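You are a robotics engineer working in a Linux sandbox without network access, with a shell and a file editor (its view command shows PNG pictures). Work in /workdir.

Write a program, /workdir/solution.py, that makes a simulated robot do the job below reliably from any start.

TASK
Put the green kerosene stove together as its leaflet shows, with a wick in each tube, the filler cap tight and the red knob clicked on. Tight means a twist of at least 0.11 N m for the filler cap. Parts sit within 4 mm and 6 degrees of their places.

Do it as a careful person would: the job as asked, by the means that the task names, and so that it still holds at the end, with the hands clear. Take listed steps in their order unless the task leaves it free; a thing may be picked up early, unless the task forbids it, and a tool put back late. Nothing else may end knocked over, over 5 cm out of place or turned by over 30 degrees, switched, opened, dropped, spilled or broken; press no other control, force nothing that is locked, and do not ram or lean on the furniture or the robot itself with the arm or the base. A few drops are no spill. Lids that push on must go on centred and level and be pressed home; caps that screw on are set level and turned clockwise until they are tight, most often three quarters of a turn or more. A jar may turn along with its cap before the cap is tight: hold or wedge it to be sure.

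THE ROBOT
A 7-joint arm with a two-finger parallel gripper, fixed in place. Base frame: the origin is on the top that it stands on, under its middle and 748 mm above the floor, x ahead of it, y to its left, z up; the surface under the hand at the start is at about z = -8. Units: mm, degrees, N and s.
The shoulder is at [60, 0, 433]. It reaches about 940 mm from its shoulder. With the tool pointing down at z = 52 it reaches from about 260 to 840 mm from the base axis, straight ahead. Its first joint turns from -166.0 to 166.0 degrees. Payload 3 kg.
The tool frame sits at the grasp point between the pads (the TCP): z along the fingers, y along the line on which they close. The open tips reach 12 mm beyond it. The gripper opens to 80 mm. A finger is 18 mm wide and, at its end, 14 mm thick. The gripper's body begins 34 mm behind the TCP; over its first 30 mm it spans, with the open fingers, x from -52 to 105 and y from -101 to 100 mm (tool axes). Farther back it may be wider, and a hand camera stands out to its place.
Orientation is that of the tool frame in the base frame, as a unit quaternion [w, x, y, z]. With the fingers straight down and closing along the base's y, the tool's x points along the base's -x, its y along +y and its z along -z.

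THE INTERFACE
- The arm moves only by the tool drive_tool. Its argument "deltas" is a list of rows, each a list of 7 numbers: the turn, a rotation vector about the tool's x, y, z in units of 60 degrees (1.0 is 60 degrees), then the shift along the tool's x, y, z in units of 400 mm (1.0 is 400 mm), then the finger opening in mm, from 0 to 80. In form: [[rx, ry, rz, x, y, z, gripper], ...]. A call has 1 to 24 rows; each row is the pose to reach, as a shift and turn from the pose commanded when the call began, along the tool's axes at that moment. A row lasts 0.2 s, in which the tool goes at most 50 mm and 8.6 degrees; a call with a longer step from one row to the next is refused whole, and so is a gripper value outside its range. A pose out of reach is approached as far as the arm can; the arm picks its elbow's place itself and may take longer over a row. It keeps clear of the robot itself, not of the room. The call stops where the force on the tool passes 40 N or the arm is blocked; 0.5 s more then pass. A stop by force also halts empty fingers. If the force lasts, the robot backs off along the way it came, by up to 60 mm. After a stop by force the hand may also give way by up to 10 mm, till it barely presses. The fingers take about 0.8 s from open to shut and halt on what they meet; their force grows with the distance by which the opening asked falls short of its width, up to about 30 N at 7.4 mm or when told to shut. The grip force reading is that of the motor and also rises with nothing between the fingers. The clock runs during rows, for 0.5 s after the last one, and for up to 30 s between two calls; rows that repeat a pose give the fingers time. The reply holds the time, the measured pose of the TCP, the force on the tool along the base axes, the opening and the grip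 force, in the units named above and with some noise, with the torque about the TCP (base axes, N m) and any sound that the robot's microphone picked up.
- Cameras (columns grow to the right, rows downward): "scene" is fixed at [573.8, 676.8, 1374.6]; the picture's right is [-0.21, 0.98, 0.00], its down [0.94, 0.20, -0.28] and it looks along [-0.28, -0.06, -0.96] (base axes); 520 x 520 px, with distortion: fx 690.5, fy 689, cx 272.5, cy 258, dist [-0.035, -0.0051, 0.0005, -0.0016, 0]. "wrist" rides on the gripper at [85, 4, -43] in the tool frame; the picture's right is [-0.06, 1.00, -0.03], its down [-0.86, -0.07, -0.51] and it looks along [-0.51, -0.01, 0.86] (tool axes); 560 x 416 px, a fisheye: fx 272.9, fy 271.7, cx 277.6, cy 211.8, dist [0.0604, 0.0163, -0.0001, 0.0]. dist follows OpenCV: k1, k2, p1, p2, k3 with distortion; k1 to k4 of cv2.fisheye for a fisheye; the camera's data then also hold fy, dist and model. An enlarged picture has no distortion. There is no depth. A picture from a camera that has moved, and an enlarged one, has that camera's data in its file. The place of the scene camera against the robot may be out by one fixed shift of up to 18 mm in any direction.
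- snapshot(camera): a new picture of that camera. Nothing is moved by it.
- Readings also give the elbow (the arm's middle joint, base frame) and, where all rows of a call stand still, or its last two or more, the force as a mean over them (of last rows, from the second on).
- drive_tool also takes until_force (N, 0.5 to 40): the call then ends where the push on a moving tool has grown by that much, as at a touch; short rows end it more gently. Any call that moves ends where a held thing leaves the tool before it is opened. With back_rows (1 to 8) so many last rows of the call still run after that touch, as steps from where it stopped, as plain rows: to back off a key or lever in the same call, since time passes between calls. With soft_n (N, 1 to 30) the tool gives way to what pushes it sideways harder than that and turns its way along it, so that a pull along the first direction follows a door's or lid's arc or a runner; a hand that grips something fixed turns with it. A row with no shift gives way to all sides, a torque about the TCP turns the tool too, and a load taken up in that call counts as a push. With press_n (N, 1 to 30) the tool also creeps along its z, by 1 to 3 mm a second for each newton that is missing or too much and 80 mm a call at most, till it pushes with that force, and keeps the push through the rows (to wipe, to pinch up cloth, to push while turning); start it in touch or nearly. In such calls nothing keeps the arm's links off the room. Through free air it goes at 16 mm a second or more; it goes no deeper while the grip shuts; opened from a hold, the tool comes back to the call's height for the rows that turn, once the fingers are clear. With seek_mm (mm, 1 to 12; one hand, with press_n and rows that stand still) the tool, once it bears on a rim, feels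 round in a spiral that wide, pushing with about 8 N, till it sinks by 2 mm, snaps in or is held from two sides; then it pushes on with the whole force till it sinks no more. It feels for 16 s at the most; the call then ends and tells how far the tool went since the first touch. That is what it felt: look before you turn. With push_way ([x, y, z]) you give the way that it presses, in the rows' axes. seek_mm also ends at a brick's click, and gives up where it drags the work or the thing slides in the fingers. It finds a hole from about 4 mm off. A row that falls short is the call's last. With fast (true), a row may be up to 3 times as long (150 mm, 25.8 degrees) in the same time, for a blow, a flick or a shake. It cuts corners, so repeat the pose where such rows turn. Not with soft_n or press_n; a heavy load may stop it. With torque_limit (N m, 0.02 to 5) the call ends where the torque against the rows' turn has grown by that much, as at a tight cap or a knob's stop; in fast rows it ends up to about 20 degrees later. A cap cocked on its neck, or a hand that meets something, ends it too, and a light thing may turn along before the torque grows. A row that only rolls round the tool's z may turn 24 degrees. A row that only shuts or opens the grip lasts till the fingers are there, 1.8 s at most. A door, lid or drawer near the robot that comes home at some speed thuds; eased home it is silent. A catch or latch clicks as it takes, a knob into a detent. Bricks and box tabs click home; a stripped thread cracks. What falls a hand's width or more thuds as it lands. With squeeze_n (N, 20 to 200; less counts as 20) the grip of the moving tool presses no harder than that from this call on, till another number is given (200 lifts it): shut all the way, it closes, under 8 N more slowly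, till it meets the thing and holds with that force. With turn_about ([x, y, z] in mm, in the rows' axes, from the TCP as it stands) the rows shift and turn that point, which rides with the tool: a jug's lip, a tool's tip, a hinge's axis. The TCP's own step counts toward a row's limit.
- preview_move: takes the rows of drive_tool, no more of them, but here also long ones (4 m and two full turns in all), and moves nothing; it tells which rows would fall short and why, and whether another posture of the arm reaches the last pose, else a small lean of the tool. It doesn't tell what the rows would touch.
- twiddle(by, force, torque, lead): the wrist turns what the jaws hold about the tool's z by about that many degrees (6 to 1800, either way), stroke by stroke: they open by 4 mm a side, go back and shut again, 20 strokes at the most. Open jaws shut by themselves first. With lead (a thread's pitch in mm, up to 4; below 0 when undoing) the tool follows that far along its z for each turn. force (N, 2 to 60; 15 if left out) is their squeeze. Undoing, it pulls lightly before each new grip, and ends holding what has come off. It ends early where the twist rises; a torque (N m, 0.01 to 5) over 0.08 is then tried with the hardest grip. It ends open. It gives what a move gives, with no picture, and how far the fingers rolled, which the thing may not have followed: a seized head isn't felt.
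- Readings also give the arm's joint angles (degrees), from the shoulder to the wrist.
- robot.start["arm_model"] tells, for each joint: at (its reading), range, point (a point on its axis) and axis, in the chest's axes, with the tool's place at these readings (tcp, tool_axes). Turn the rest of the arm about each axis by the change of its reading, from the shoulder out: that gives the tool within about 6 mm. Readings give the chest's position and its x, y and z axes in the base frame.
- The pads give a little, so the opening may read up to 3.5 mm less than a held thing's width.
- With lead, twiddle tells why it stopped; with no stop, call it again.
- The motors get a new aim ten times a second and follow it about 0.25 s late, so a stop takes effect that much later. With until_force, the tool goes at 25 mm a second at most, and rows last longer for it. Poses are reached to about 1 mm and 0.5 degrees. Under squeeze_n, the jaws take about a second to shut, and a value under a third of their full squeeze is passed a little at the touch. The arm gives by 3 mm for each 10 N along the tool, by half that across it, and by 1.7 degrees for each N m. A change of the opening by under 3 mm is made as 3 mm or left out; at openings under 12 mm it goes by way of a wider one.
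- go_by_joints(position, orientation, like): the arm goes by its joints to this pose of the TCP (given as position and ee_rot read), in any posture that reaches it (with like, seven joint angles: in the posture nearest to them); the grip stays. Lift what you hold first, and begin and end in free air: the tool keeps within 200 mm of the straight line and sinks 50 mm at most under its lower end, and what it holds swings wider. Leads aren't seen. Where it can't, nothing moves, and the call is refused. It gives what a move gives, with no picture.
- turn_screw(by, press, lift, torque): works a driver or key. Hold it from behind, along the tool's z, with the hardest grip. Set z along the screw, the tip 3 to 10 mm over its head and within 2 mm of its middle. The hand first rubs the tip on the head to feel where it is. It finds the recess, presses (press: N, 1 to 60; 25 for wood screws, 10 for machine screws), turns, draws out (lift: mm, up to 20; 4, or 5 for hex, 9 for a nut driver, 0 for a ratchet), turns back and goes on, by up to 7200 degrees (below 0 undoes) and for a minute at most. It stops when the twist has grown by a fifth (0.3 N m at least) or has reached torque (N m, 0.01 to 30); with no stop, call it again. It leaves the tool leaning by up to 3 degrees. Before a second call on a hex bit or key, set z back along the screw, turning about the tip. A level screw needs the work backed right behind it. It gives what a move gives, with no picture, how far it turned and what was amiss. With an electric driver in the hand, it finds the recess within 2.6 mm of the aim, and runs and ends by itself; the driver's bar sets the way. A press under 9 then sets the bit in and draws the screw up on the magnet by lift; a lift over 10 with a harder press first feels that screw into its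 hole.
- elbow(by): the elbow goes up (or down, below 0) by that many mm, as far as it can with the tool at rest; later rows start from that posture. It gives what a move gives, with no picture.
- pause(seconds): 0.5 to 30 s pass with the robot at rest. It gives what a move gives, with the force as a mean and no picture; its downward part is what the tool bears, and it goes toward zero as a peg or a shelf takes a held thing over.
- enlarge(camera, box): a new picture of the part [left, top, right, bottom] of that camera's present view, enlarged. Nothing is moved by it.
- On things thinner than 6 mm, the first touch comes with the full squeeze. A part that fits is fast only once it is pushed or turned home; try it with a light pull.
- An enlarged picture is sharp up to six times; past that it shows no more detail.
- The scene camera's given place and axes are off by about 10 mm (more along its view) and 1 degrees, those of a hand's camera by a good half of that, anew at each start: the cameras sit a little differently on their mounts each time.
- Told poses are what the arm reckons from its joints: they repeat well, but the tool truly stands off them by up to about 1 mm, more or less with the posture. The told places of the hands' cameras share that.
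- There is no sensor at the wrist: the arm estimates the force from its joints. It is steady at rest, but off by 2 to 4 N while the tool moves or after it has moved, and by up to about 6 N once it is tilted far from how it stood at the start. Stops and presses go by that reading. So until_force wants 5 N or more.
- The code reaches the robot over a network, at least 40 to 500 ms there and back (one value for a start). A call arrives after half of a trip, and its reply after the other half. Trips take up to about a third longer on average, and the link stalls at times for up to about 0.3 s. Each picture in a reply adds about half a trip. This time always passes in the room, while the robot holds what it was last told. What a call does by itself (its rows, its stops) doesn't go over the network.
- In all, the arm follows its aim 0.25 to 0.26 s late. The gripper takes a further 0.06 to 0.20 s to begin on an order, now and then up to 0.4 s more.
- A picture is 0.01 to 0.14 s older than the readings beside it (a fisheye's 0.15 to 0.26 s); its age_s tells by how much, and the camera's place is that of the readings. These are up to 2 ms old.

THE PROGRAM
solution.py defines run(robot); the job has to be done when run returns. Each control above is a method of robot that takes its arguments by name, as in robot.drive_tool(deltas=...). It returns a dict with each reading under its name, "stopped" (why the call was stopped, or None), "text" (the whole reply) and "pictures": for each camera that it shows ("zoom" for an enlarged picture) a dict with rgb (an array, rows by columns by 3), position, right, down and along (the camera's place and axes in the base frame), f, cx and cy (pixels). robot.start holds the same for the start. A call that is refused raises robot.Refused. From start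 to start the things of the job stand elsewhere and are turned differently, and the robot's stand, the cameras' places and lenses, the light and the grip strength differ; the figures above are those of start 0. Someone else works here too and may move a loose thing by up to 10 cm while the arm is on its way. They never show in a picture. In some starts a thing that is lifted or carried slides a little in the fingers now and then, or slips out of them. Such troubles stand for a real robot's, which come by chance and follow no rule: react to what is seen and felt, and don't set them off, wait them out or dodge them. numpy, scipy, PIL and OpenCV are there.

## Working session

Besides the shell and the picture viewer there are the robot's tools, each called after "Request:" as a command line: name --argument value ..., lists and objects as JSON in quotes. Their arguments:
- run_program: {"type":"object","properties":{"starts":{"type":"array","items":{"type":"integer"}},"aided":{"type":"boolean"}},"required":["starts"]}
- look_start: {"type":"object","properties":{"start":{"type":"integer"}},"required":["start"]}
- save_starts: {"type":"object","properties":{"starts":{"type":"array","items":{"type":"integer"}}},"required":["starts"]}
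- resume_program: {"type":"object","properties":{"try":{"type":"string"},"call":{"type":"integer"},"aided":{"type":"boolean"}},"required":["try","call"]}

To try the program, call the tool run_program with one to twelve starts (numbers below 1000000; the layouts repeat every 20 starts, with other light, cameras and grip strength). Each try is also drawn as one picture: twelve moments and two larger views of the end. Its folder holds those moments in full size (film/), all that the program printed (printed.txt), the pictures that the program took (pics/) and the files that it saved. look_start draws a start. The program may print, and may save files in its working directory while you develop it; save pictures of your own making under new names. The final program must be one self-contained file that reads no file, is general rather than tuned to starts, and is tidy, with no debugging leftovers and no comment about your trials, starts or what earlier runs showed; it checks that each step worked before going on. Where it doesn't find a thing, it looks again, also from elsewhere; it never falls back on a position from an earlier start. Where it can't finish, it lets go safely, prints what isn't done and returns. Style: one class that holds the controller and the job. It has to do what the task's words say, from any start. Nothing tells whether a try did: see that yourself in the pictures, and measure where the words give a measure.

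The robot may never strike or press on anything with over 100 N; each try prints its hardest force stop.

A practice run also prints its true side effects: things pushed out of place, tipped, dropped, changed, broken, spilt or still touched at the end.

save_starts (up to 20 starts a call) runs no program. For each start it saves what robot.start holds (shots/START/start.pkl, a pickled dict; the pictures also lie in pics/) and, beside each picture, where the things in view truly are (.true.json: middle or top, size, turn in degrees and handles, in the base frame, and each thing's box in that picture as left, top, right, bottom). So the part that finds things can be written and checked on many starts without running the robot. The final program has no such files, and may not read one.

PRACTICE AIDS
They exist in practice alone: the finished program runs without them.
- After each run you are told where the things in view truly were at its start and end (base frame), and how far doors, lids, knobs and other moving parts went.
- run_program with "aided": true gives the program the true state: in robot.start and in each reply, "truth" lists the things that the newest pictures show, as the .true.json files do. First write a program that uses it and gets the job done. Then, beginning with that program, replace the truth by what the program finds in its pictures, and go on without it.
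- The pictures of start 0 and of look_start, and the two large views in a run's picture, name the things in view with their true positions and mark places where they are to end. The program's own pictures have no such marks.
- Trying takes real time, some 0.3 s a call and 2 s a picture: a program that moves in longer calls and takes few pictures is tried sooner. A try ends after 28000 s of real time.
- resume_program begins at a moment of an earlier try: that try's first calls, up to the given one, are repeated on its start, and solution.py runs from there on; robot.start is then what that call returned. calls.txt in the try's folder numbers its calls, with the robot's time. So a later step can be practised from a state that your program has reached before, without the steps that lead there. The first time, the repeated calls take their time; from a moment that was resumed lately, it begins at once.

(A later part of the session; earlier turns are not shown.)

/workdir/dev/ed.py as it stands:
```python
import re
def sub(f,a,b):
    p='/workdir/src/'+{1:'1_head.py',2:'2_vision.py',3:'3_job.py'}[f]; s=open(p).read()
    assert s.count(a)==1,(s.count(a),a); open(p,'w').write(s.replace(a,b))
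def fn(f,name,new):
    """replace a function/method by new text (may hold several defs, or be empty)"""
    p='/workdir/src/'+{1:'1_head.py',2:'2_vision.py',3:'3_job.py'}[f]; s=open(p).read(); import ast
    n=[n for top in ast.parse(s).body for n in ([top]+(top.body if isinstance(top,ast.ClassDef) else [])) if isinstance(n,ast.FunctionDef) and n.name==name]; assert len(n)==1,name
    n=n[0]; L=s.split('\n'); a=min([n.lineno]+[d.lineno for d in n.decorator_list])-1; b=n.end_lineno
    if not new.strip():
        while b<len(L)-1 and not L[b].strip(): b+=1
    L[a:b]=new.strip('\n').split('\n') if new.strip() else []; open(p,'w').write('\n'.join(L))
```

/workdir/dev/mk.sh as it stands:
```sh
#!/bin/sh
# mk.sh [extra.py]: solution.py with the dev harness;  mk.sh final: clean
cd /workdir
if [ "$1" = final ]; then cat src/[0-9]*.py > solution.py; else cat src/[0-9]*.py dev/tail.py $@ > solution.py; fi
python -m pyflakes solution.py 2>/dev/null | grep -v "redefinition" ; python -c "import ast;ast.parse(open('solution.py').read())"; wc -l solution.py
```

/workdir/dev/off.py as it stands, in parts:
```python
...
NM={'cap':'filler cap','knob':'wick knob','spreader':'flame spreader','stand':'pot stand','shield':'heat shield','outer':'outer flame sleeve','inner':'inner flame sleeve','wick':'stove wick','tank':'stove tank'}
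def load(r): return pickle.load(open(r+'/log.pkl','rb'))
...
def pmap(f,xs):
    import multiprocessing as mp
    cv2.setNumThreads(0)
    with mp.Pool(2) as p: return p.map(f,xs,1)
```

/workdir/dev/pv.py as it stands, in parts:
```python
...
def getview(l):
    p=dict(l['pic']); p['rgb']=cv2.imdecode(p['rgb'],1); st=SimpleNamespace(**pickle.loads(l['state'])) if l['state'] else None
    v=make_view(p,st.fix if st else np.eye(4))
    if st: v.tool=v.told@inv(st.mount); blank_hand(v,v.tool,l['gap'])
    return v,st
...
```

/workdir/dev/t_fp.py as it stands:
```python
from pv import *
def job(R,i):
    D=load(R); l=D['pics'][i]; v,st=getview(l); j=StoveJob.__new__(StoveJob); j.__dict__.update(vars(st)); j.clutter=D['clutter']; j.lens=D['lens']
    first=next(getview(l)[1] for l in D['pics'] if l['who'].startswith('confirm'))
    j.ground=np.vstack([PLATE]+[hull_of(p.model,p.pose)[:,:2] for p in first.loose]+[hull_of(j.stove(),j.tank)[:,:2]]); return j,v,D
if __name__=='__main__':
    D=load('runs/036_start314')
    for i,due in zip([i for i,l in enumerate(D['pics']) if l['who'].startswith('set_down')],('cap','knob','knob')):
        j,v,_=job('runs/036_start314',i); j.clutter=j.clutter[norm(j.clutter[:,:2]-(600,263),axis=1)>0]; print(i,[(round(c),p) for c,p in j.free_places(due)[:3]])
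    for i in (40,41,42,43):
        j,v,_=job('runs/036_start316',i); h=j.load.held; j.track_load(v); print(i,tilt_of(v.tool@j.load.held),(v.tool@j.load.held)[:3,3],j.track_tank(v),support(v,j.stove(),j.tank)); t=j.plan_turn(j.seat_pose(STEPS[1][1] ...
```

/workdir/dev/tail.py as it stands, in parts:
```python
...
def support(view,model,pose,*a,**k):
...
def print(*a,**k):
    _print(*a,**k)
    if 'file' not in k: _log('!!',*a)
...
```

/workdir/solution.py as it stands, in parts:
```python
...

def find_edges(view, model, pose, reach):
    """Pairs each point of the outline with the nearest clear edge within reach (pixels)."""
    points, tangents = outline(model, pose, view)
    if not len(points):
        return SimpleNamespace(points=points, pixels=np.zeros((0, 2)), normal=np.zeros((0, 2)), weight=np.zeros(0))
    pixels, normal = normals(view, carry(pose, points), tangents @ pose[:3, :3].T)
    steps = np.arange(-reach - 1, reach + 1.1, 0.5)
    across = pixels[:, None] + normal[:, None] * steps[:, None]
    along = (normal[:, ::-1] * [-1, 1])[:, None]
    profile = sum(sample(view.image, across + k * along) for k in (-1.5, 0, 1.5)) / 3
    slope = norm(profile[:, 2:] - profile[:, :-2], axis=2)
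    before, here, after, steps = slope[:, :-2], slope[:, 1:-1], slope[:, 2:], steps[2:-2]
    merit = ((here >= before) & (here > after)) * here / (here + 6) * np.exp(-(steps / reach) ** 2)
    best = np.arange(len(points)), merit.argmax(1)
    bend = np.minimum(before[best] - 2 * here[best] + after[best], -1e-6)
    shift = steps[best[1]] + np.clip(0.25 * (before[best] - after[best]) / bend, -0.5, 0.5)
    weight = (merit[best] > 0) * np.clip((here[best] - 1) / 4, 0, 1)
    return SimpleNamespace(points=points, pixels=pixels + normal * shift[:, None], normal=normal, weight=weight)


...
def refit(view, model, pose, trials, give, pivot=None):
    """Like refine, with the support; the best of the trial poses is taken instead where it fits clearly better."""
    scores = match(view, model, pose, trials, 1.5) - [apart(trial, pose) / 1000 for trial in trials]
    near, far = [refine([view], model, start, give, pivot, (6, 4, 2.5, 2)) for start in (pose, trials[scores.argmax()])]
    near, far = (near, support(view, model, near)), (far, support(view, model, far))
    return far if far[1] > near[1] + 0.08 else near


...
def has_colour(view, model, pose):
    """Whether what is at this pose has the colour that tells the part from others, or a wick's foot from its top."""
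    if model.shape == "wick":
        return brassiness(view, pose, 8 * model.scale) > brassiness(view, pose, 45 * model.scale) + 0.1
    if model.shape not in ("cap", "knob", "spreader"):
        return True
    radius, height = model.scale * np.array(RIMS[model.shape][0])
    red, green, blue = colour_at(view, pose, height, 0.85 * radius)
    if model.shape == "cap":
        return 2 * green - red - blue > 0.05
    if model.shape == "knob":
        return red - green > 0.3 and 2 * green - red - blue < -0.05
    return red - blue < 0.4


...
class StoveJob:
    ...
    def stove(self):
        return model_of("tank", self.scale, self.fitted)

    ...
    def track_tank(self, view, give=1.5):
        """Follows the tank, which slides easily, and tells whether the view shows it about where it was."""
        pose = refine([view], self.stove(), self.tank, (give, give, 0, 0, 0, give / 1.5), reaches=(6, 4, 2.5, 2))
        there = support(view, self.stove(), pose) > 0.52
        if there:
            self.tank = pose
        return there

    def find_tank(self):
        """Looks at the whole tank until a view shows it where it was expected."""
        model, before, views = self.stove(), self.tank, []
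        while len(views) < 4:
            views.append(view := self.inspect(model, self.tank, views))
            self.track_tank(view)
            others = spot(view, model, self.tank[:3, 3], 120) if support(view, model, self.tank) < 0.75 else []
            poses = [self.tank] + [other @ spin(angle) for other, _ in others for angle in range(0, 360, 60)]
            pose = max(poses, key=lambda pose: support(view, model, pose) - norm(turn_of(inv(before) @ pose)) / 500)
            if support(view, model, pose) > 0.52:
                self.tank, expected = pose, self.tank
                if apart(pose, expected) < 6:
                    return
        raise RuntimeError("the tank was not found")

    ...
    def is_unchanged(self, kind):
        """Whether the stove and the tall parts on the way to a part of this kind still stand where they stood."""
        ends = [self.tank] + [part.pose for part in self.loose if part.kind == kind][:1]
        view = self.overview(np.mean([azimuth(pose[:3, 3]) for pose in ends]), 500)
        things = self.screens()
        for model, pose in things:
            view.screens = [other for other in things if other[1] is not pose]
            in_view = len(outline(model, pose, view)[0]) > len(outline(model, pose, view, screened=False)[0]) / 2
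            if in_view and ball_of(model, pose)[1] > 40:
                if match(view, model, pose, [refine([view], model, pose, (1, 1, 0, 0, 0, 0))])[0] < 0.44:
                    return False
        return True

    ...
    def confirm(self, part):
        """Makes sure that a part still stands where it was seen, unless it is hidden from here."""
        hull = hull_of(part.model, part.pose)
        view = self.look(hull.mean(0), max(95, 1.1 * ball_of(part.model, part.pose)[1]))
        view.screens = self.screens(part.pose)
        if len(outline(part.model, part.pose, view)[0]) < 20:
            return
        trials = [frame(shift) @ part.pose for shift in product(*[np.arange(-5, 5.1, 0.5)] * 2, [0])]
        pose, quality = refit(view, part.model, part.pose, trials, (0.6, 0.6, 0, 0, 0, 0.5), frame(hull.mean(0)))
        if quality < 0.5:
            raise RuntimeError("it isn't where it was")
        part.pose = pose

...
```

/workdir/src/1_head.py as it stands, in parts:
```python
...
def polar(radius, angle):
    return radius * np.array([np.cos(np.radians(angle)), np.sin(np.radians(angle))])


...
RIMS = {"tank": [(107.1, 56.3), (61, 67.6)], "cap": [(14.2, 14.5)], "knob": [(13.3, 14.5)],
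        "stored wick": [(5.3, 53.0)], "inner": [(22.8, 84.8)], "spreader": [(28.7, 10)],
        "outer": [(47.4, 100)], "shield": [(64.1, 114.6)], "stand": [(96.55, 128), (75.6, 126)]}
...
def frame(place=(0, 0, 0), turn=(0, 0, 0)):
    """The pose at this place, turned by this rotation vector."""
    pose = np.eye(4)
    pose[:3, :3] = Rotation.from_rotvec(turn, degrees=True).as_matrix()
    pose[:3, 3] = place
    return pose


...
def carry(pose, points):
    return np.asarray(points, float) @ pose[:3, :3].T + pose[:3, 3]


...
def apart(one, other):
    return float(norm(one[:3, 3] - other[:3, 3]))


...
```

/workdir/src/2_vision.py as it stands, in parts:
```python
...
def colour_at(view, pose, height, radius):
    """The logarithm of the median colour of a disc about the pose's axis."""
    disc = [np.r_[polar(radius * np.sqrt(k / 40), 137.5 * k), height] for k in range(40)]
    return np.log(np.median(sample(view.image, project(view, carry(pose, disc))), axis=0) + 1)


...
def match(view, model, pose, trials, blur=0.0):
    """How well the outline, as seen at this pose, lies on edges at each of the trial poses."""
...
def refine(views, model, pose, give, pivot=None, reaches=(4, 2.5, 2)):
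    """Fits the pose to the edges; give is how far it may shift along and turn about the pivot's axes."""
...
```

```bash
cd /workdir && cat > dev/t_col.py <<'E'
from pv import *
def one(R):
    out=[]
    for l in load(R)['pics']:
        if not l['who'].startswith('inspect<find'): continue
        F=[f for f in l['fits'] if f[0].shape in('cap','knob','spreader') and f[2]>0.62]
        if not F: continue
        v,st=getview(l)
        for m,p,q,_ in F:
            t=min(l['pic']['truth'],key=lambda t:norm(np.array(t['centre'][:2])-p[:2,3]))
            r,h=m.scale*np.array(RIMS[m.shape][0]); R_,G,B=colour_at(v,p,h,.85*r)
            out.append((m.shape,t['name']==NM[m.shape],t['name'][:10],q,2*G-R_-B,R_-G,R_-B,G,R[5:8]+R[14:],l['pic']['idx']))
    return out
res=sum(pmap(one,sorted(glob.glob('runs/03[3678]*')+glob.glob('runs/024*'))),[])
pickle.dump(res,open('/tmp/col.pkl','wb'))
f=lambda r:'%s q%.2f y%.2f rg%.2f rb%.2f G%.1f %s#%d'%r[2:]
for k,key in (('cap',4),('knob',5),('spreader',6)):
    g=sorted([r for r in res if r[0]==k and r[1] and r[3]>.72],key=lambda r:r[key]*(-1 if k=='spreader' else 1)); b=sorted([r for r in res if r[0]==k and not r[1]],key=lambda r:-r[3])
    print(k,len(g),np.percentile([r[3] for r in g],[0,5,20,50])); print('\n'.join(' + '+f(r) for r in g[:5])); print('\n'.join(' - '+f(r) for r in b[:7]))
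E
python dev/t_col.py; S=0.7 python dev/pv.py 038_start334 3 32 33 038_start330: 38
```

```text
cap 59 [0.83 0.88 0.94 0.96]
 + filler cap q1.00 y-0.00 rg0.00 rb0.00 G5.5 038334#32
 + filler cap q1.00 y0.08 rg-0.03 rb0.01 G5.5 037314#32
 + filler cap q1.00 y0.10 rg0.00 rb0.10 G5.5 038334#83
 + filler cap q1.00 y0.11 rg-0.05 rb0.01 G5.5 036314#32
 + filler cap q0.97 y0.26 rg0.19 rb0.65 G4.9 033303#32

knob 70 [0.85 0.91 0.92 0.95]
 + wick knob q0.92 y-0.36 rg0.51 rb0.67 G4.6 033307#33
 + wick knob q0.98 y-0.49 rg0.56 rb0.62 G4.5 036303#31
 + wick knob q0.98 y-0.40 rg0.56 rb0.72 G4.2 03342#31
 + wick knob q0.98 y-0.50 rg0.56 rb0.62 G4.4 033303#31
 + wick knob q0.99 y-0.49 rg0.57 rb0.65 G4.4 038338#30
 - cross hand q0.75 y0.56 rg0.12 rb0.80 G5.0 033303#88
 - cross hand q0.75 y0.58 rg0.18 rb0.94 G4.5 033303#89
spreader 87 [0.73 0.78 0.81 0.83]
 + flame spre q0.82 y-0.05 rg0.14 rb0.24 G4.9 036313#29
 + flame spre q0.85 y0.08 rg0.03 rb0.14 G5.0 037328#30
 + flame spre q0.83 y0.06 rg0.04 rb0.14 G5.0 038331#29
 + flame spre q0.87 y-0.00 rg0.07 rb0.13 G4.6 037324#31
 + flame spre q0.82 y0.09 rg0.02 rb0.12 G5.2 036302#29
```

View /workdir/v/a.png

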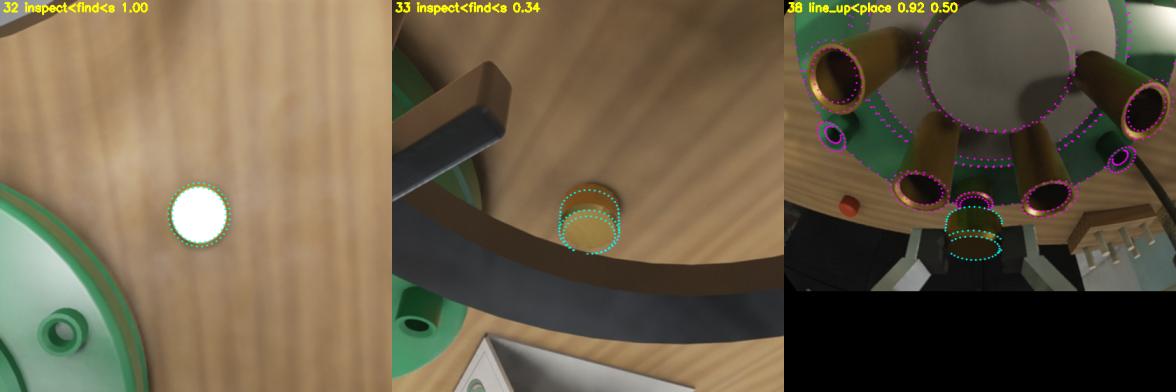

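```bash
cd /workdir && cat > dev/t_tm.py <<'E'
from pv import *
def one(R):
    out=[]; rng=np.random.default_rng(2); seen={}
    for l in load(R)['pics']:
        F=[f for f in l['fits'] if f[0].shape=='tank']
        if not F or not ('line_up' in l['who'] or 'locate' in l['who']): continue
        m,p,q,sc=F[0]; T=[t for t in l['pic']['truth'] if t['name']=='stove tank']
        if not T: continue
        good=norm(np.array(T[0]['centre'][:2])-p[:2,3])<3.5
        if good and q>0.72 and rng.random()>0.08: continue
        v,st=getview(l); v.screens=sc; tag=R[5:8]+R[14:]+'#%d'%l['pic']['idx']+l['who'][:4]
        out.append((good,q,match(v,m,p,[p])[0],tag))
        if good and rng.random()<.5:
            w=refine([v],m,frame(np.r_[polar(rng.uniform(12,80),rng.uniform(0,360)),0])@p,(1.5,1.5,0,0,0,1),reaches=(6,4,2.5,2))
            if apart(w,p)>4: out.append((False,support(v,m,w),match(v,m,w,[w])[0],tag))
    return out
res=sum(pmap(one,sorted(glob.glob('runs/03[678]*'))),[])
for g in (1,0):
    a=[r for r in res if r[0]==g]; pc=[0,2,10,50] if g else [100,98,90,50]
    print(g,len(a),np.percentile([r[1] for r in a],pc),np.percentile([r[2] for r in a],pc),[('%.2f %.2f %s'%r[1:]) for r in sorted(a,key=lambda r:r[2]*(1 if g else -1))[:6]])
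E
time python dev/t_tm.py
```

```text
1 180 [0.47 0.48 0.56 0.69] [0.35 0.52 0.6  0.69] ['0.48 0.35 036315#38line', '0.61 0.50 038330#51line', '0.72 0.52 036317#44line', '0.53 0.52 036310#35line', '0.62 0.52 038330#41line', '0.56 0.53 036316#41line']
0 114 [0.47 0.45 0.4  0.27] [0.3  0.26 0.19 0.13] ['0.45 0.30 038335#135line', '0.45 0.28 036316#43line', '0.26 0.26 038330#112line', '0.37 0.25 036310#96line', '0.37 0.23 036315#36line', '0.41 0.23 038338#109line']
real	0m12.458s
user	0m21.734s
sys	0m1.632s
```

```bash
cd /workdir && cat > dev/t_lo.py <<'E'
from pv import *
def one(R):
    out=[]
    try: P=load(R)['pics']
    except Exception: return out
    for l in P:
        w='locate' if 'locate' in l['who'] else 'confirm' if l['who'].startswith('confirm') else None
        F=[f for f in l['fits'] if f[0].shape!='tank']
        if not F or not w or not l['pic'].get('truth'): continue
        m,p,q,sc=F[1] if len(F)>1 and F[1][2]>F[0][2]+.08 else F[0]
        T=[t for t in l['pic']['truth'] if t['name']==NM[m.shape.split()[-1]]]
        c=carry(p,(0,0,(143 if m.shape=='stand' else max(d.high for d in m.drums))/2*m.scale))
        e=min([norm(np.array(t['centre'])-c) for t in T]+[99])
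        if 5<e<9: continue
        v,st=getview(l); v.screens=sc
        out.append((w,m.shape,e<=5,q,match(v,m,p,[p])[0],R[5:8]+'_'+R[14:]+'#%d'%l['pic']['idx']))
    return out
res=sum(pmap(one,sorted(glob.glob('runs/03[3678]*')+glob.glob('runs/025*'))),[])
for w in ('locate','confirm'):
  for k in sorted({r[1] for r in res if r[0]==w}):
    s='%s %s'%(w,k)
    for g in (1,0):
        a=[r for r in res if r[:3]==(w,k,g)]
        if a: pc=[0,5,50] if g else [100,90,50]; s+=' | %d q%s m%s %s'%(len(a),np.percentile([r[3] for r in a],pc),np.percentile([r[4] for r in a],pc),sorted(a,key=lambda r:r[3]*(1 if g else -1))[0][5])
    print(s)
E
time python dev/t_lo.py
```

```text
locate cap | 110 q[0.75 0.81 0.88] m[0.67 0.68 0.75] 038_336#38 | 17 q[0.37 0.36 0.31] m[0.26 0.26 0.21] 025_17#124
locate inner | 47 q[0.55 0.92 0.97] m[0.58 0.76 0.82] 033_301#221 | 20 q[0.46 0.4  0.36] m[0.3  0.28 0.2 ] 025_17#301
locate knob | 100 q[0.82 0.86 0.94] m[0.58 0.68 0.76] 033_307#45 | 22 q[0.43 0.41 0.28] m[0.5  0.26 0.11] 036_314#54
locate outer | 44 q[0.93 0.96 0.99] m[0.78 0.8  0.83] 033_308#90 | 17 q[0.4  0.38 0.3 ] m[0.35 0.25 0.14] 025_2#503
locate shield | 45 q[0.7  0.75 0.95] m[0.65 0.72 0.83] 038_337#105 | 5 q[0.35 0.34 0.33] m[0.24 0.21 0.11] 038_331#104
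locate spreader | 47 q[0.79 0.8  0.87] m[0.72 0.75 0.79] 036_318#83 | 6 q[0.4  0.39 0.38] m[0.2  0.19 0.18] 033_301#224
locate stand | 43 q[0.74 0.75 0.83] m[0.69 0.69 0.77] 033_301#286 | 10 q[0.45 0.44 0.41] m[0.14 0.14 0.11] 036_314#240
locate wick | 279 q[0.73 0.85 0.95] m[0.45 0.72 0.82] 037_325#68 | 15 q[0.51 0.5  0.42] m[0.3  0.28 0.21] 025_19#277
confirm cap | 148 q[0.59 0.84 0.93] m[0.43 0.59 0.74] 025_17#153 | 3 q[0.23 0.2  0.08] m[0.07 0.07 0.04] 033_311#33
confirm inner | 119 q[0.47 0.77 0.93] m[0.42 0.65 0.77] 033_301#179 | 5 q[0.36 0.32 0.2 ] m[0.19 0.15 0.09] 025_10#470
confirm knob | 131 q[0.4  0.86 0.94] m[0.25 0.6  0.73] 033_301#43 | 1 q[0.22 0.22 0.22] m[0.13 0.13 0.13] 037_321#40
confirm outer | 101 q[0.51 0.63 0.94] m[0.63 0.73 0.79] 036_312#86 | 1 q[0.19 0.19 0.19] m[0.09 0.09 0.09] 036_316#87
confirm shield | 104 q[0.38 0.61 0.94] m[0.67 0.77 0.83] 036_317#93 | 3 q[0.22 0.21 0.2 ] m[0.08 0.08 0.08] 038_329#103
confirm spreader | 103 q[0.63 0.74 0.83] m[0.61 0.67 0.78] 038_330#98 | 2 q[0.32 0.32 0.31] m[0.11 0.1  0.1 ] 033_301#223
confirm stand | 111 q[0.48 0.63 0.84] m[0.46 0.66 0.76] 025_17#678 | 3 q[0.41 0.4  0.36] m[0.21 0.2  0.16] 036_314#159
confirm stored wick | 568 q[0.45 0.83 0.93] m[0.37 0.57 0.71] 033_301#110 | 5 q[0.45 0.43 0.37] m[0.14 0.14 0.12] 036_319#77
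confirm wick | 46 q[0.62 0.68 0.8 ] m[0.53 0.56 0.68] 025_19#504 | 1 q[0.16 0.16 0.16] m[0.09 0.09 0.09] 025_19#237
real	0m34.123s
user	1m3.008s
sys	0m2.540s
```

```bash
cd /workdir/dev && cat > p28.py <<'E'
from ed import *
sub(2,'''def find_edges(view, model, pose, reach):''','''def shows(view, model, pose, least=0.42):
    """Whether the view has clear edges along the model's outline at this pose."""
    return match(view, model, pose, [pose])[0] > least


def find_edges(view, model, pose, reach):''')
sub(2,'''        return 2 * green - red - blue > 0.05
''','''        glaring = green > np.log(240)
        return glaring or 2 * green - red - blue > 0.05
''')
sub(3,"there = support(view, self.stove(), pose) > 0.52","there = shows(view, self.stove(), pose)")
sub(3,"            if support(view, model, pose) > 0.52:\n","            if shows(view, model, pose):\n")
sub(3,"if match(view, model, pose, [refine([view], model, pose, (1, 1, 0, 0, 0, 0))])[0] < 0.44:","if not shows(view, model, refine([view], model, pose, (1, 1, 0, 0, 0, 0))):")
sub(3,"""        pose, quality = refit(view, part.model, part.pose, trials, (0.6, 0.6, 0, 0, 0, 0.5), frame(hull.mean(0)))
        if quality < 0.5:""","""        pose, _ = refit(view, part.model, part.pose, trials, (0.6, 0.6, 0, 0, 0, 0.5), frame(hull.mean(0)))
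        if not shows(view, part.model, pose, 0.35):""")
E
python p28.py && cd .. && dev/mk.sh final && awk 'length>120' solution.py | wc -l && python dev/t_fp.py | tail -8 | cut -c1-80 && grep -n -i "truth\|debug\|todo\|pickle\|open(" solution.py
```

```text
1587 solution.py
0
40 3.3337216060708226 [377.76 287.62 121.47] True 0.877687394618988
-60.11171425825474
41 0.1515607388899119 [376.68 287.99  76.88] True 0.6274282336235046
-59.70551389227736
42 20.32670244066129 [374.48 291.49  81.09] True 0.8113425970077515
-59.86876772971508
43 1.8375943730431716 [377.65 282.81  76.97] True 0.760070264339447
-60.01628176139474
```

```bash
cd /workdir; wc -l solution.py; grep -n "truth\|open(" solution.py | head; ls runs | tail -5
```

```text
1587 solution.py
038_start335
038_start336
038_start337
038_start338
038_start339
```

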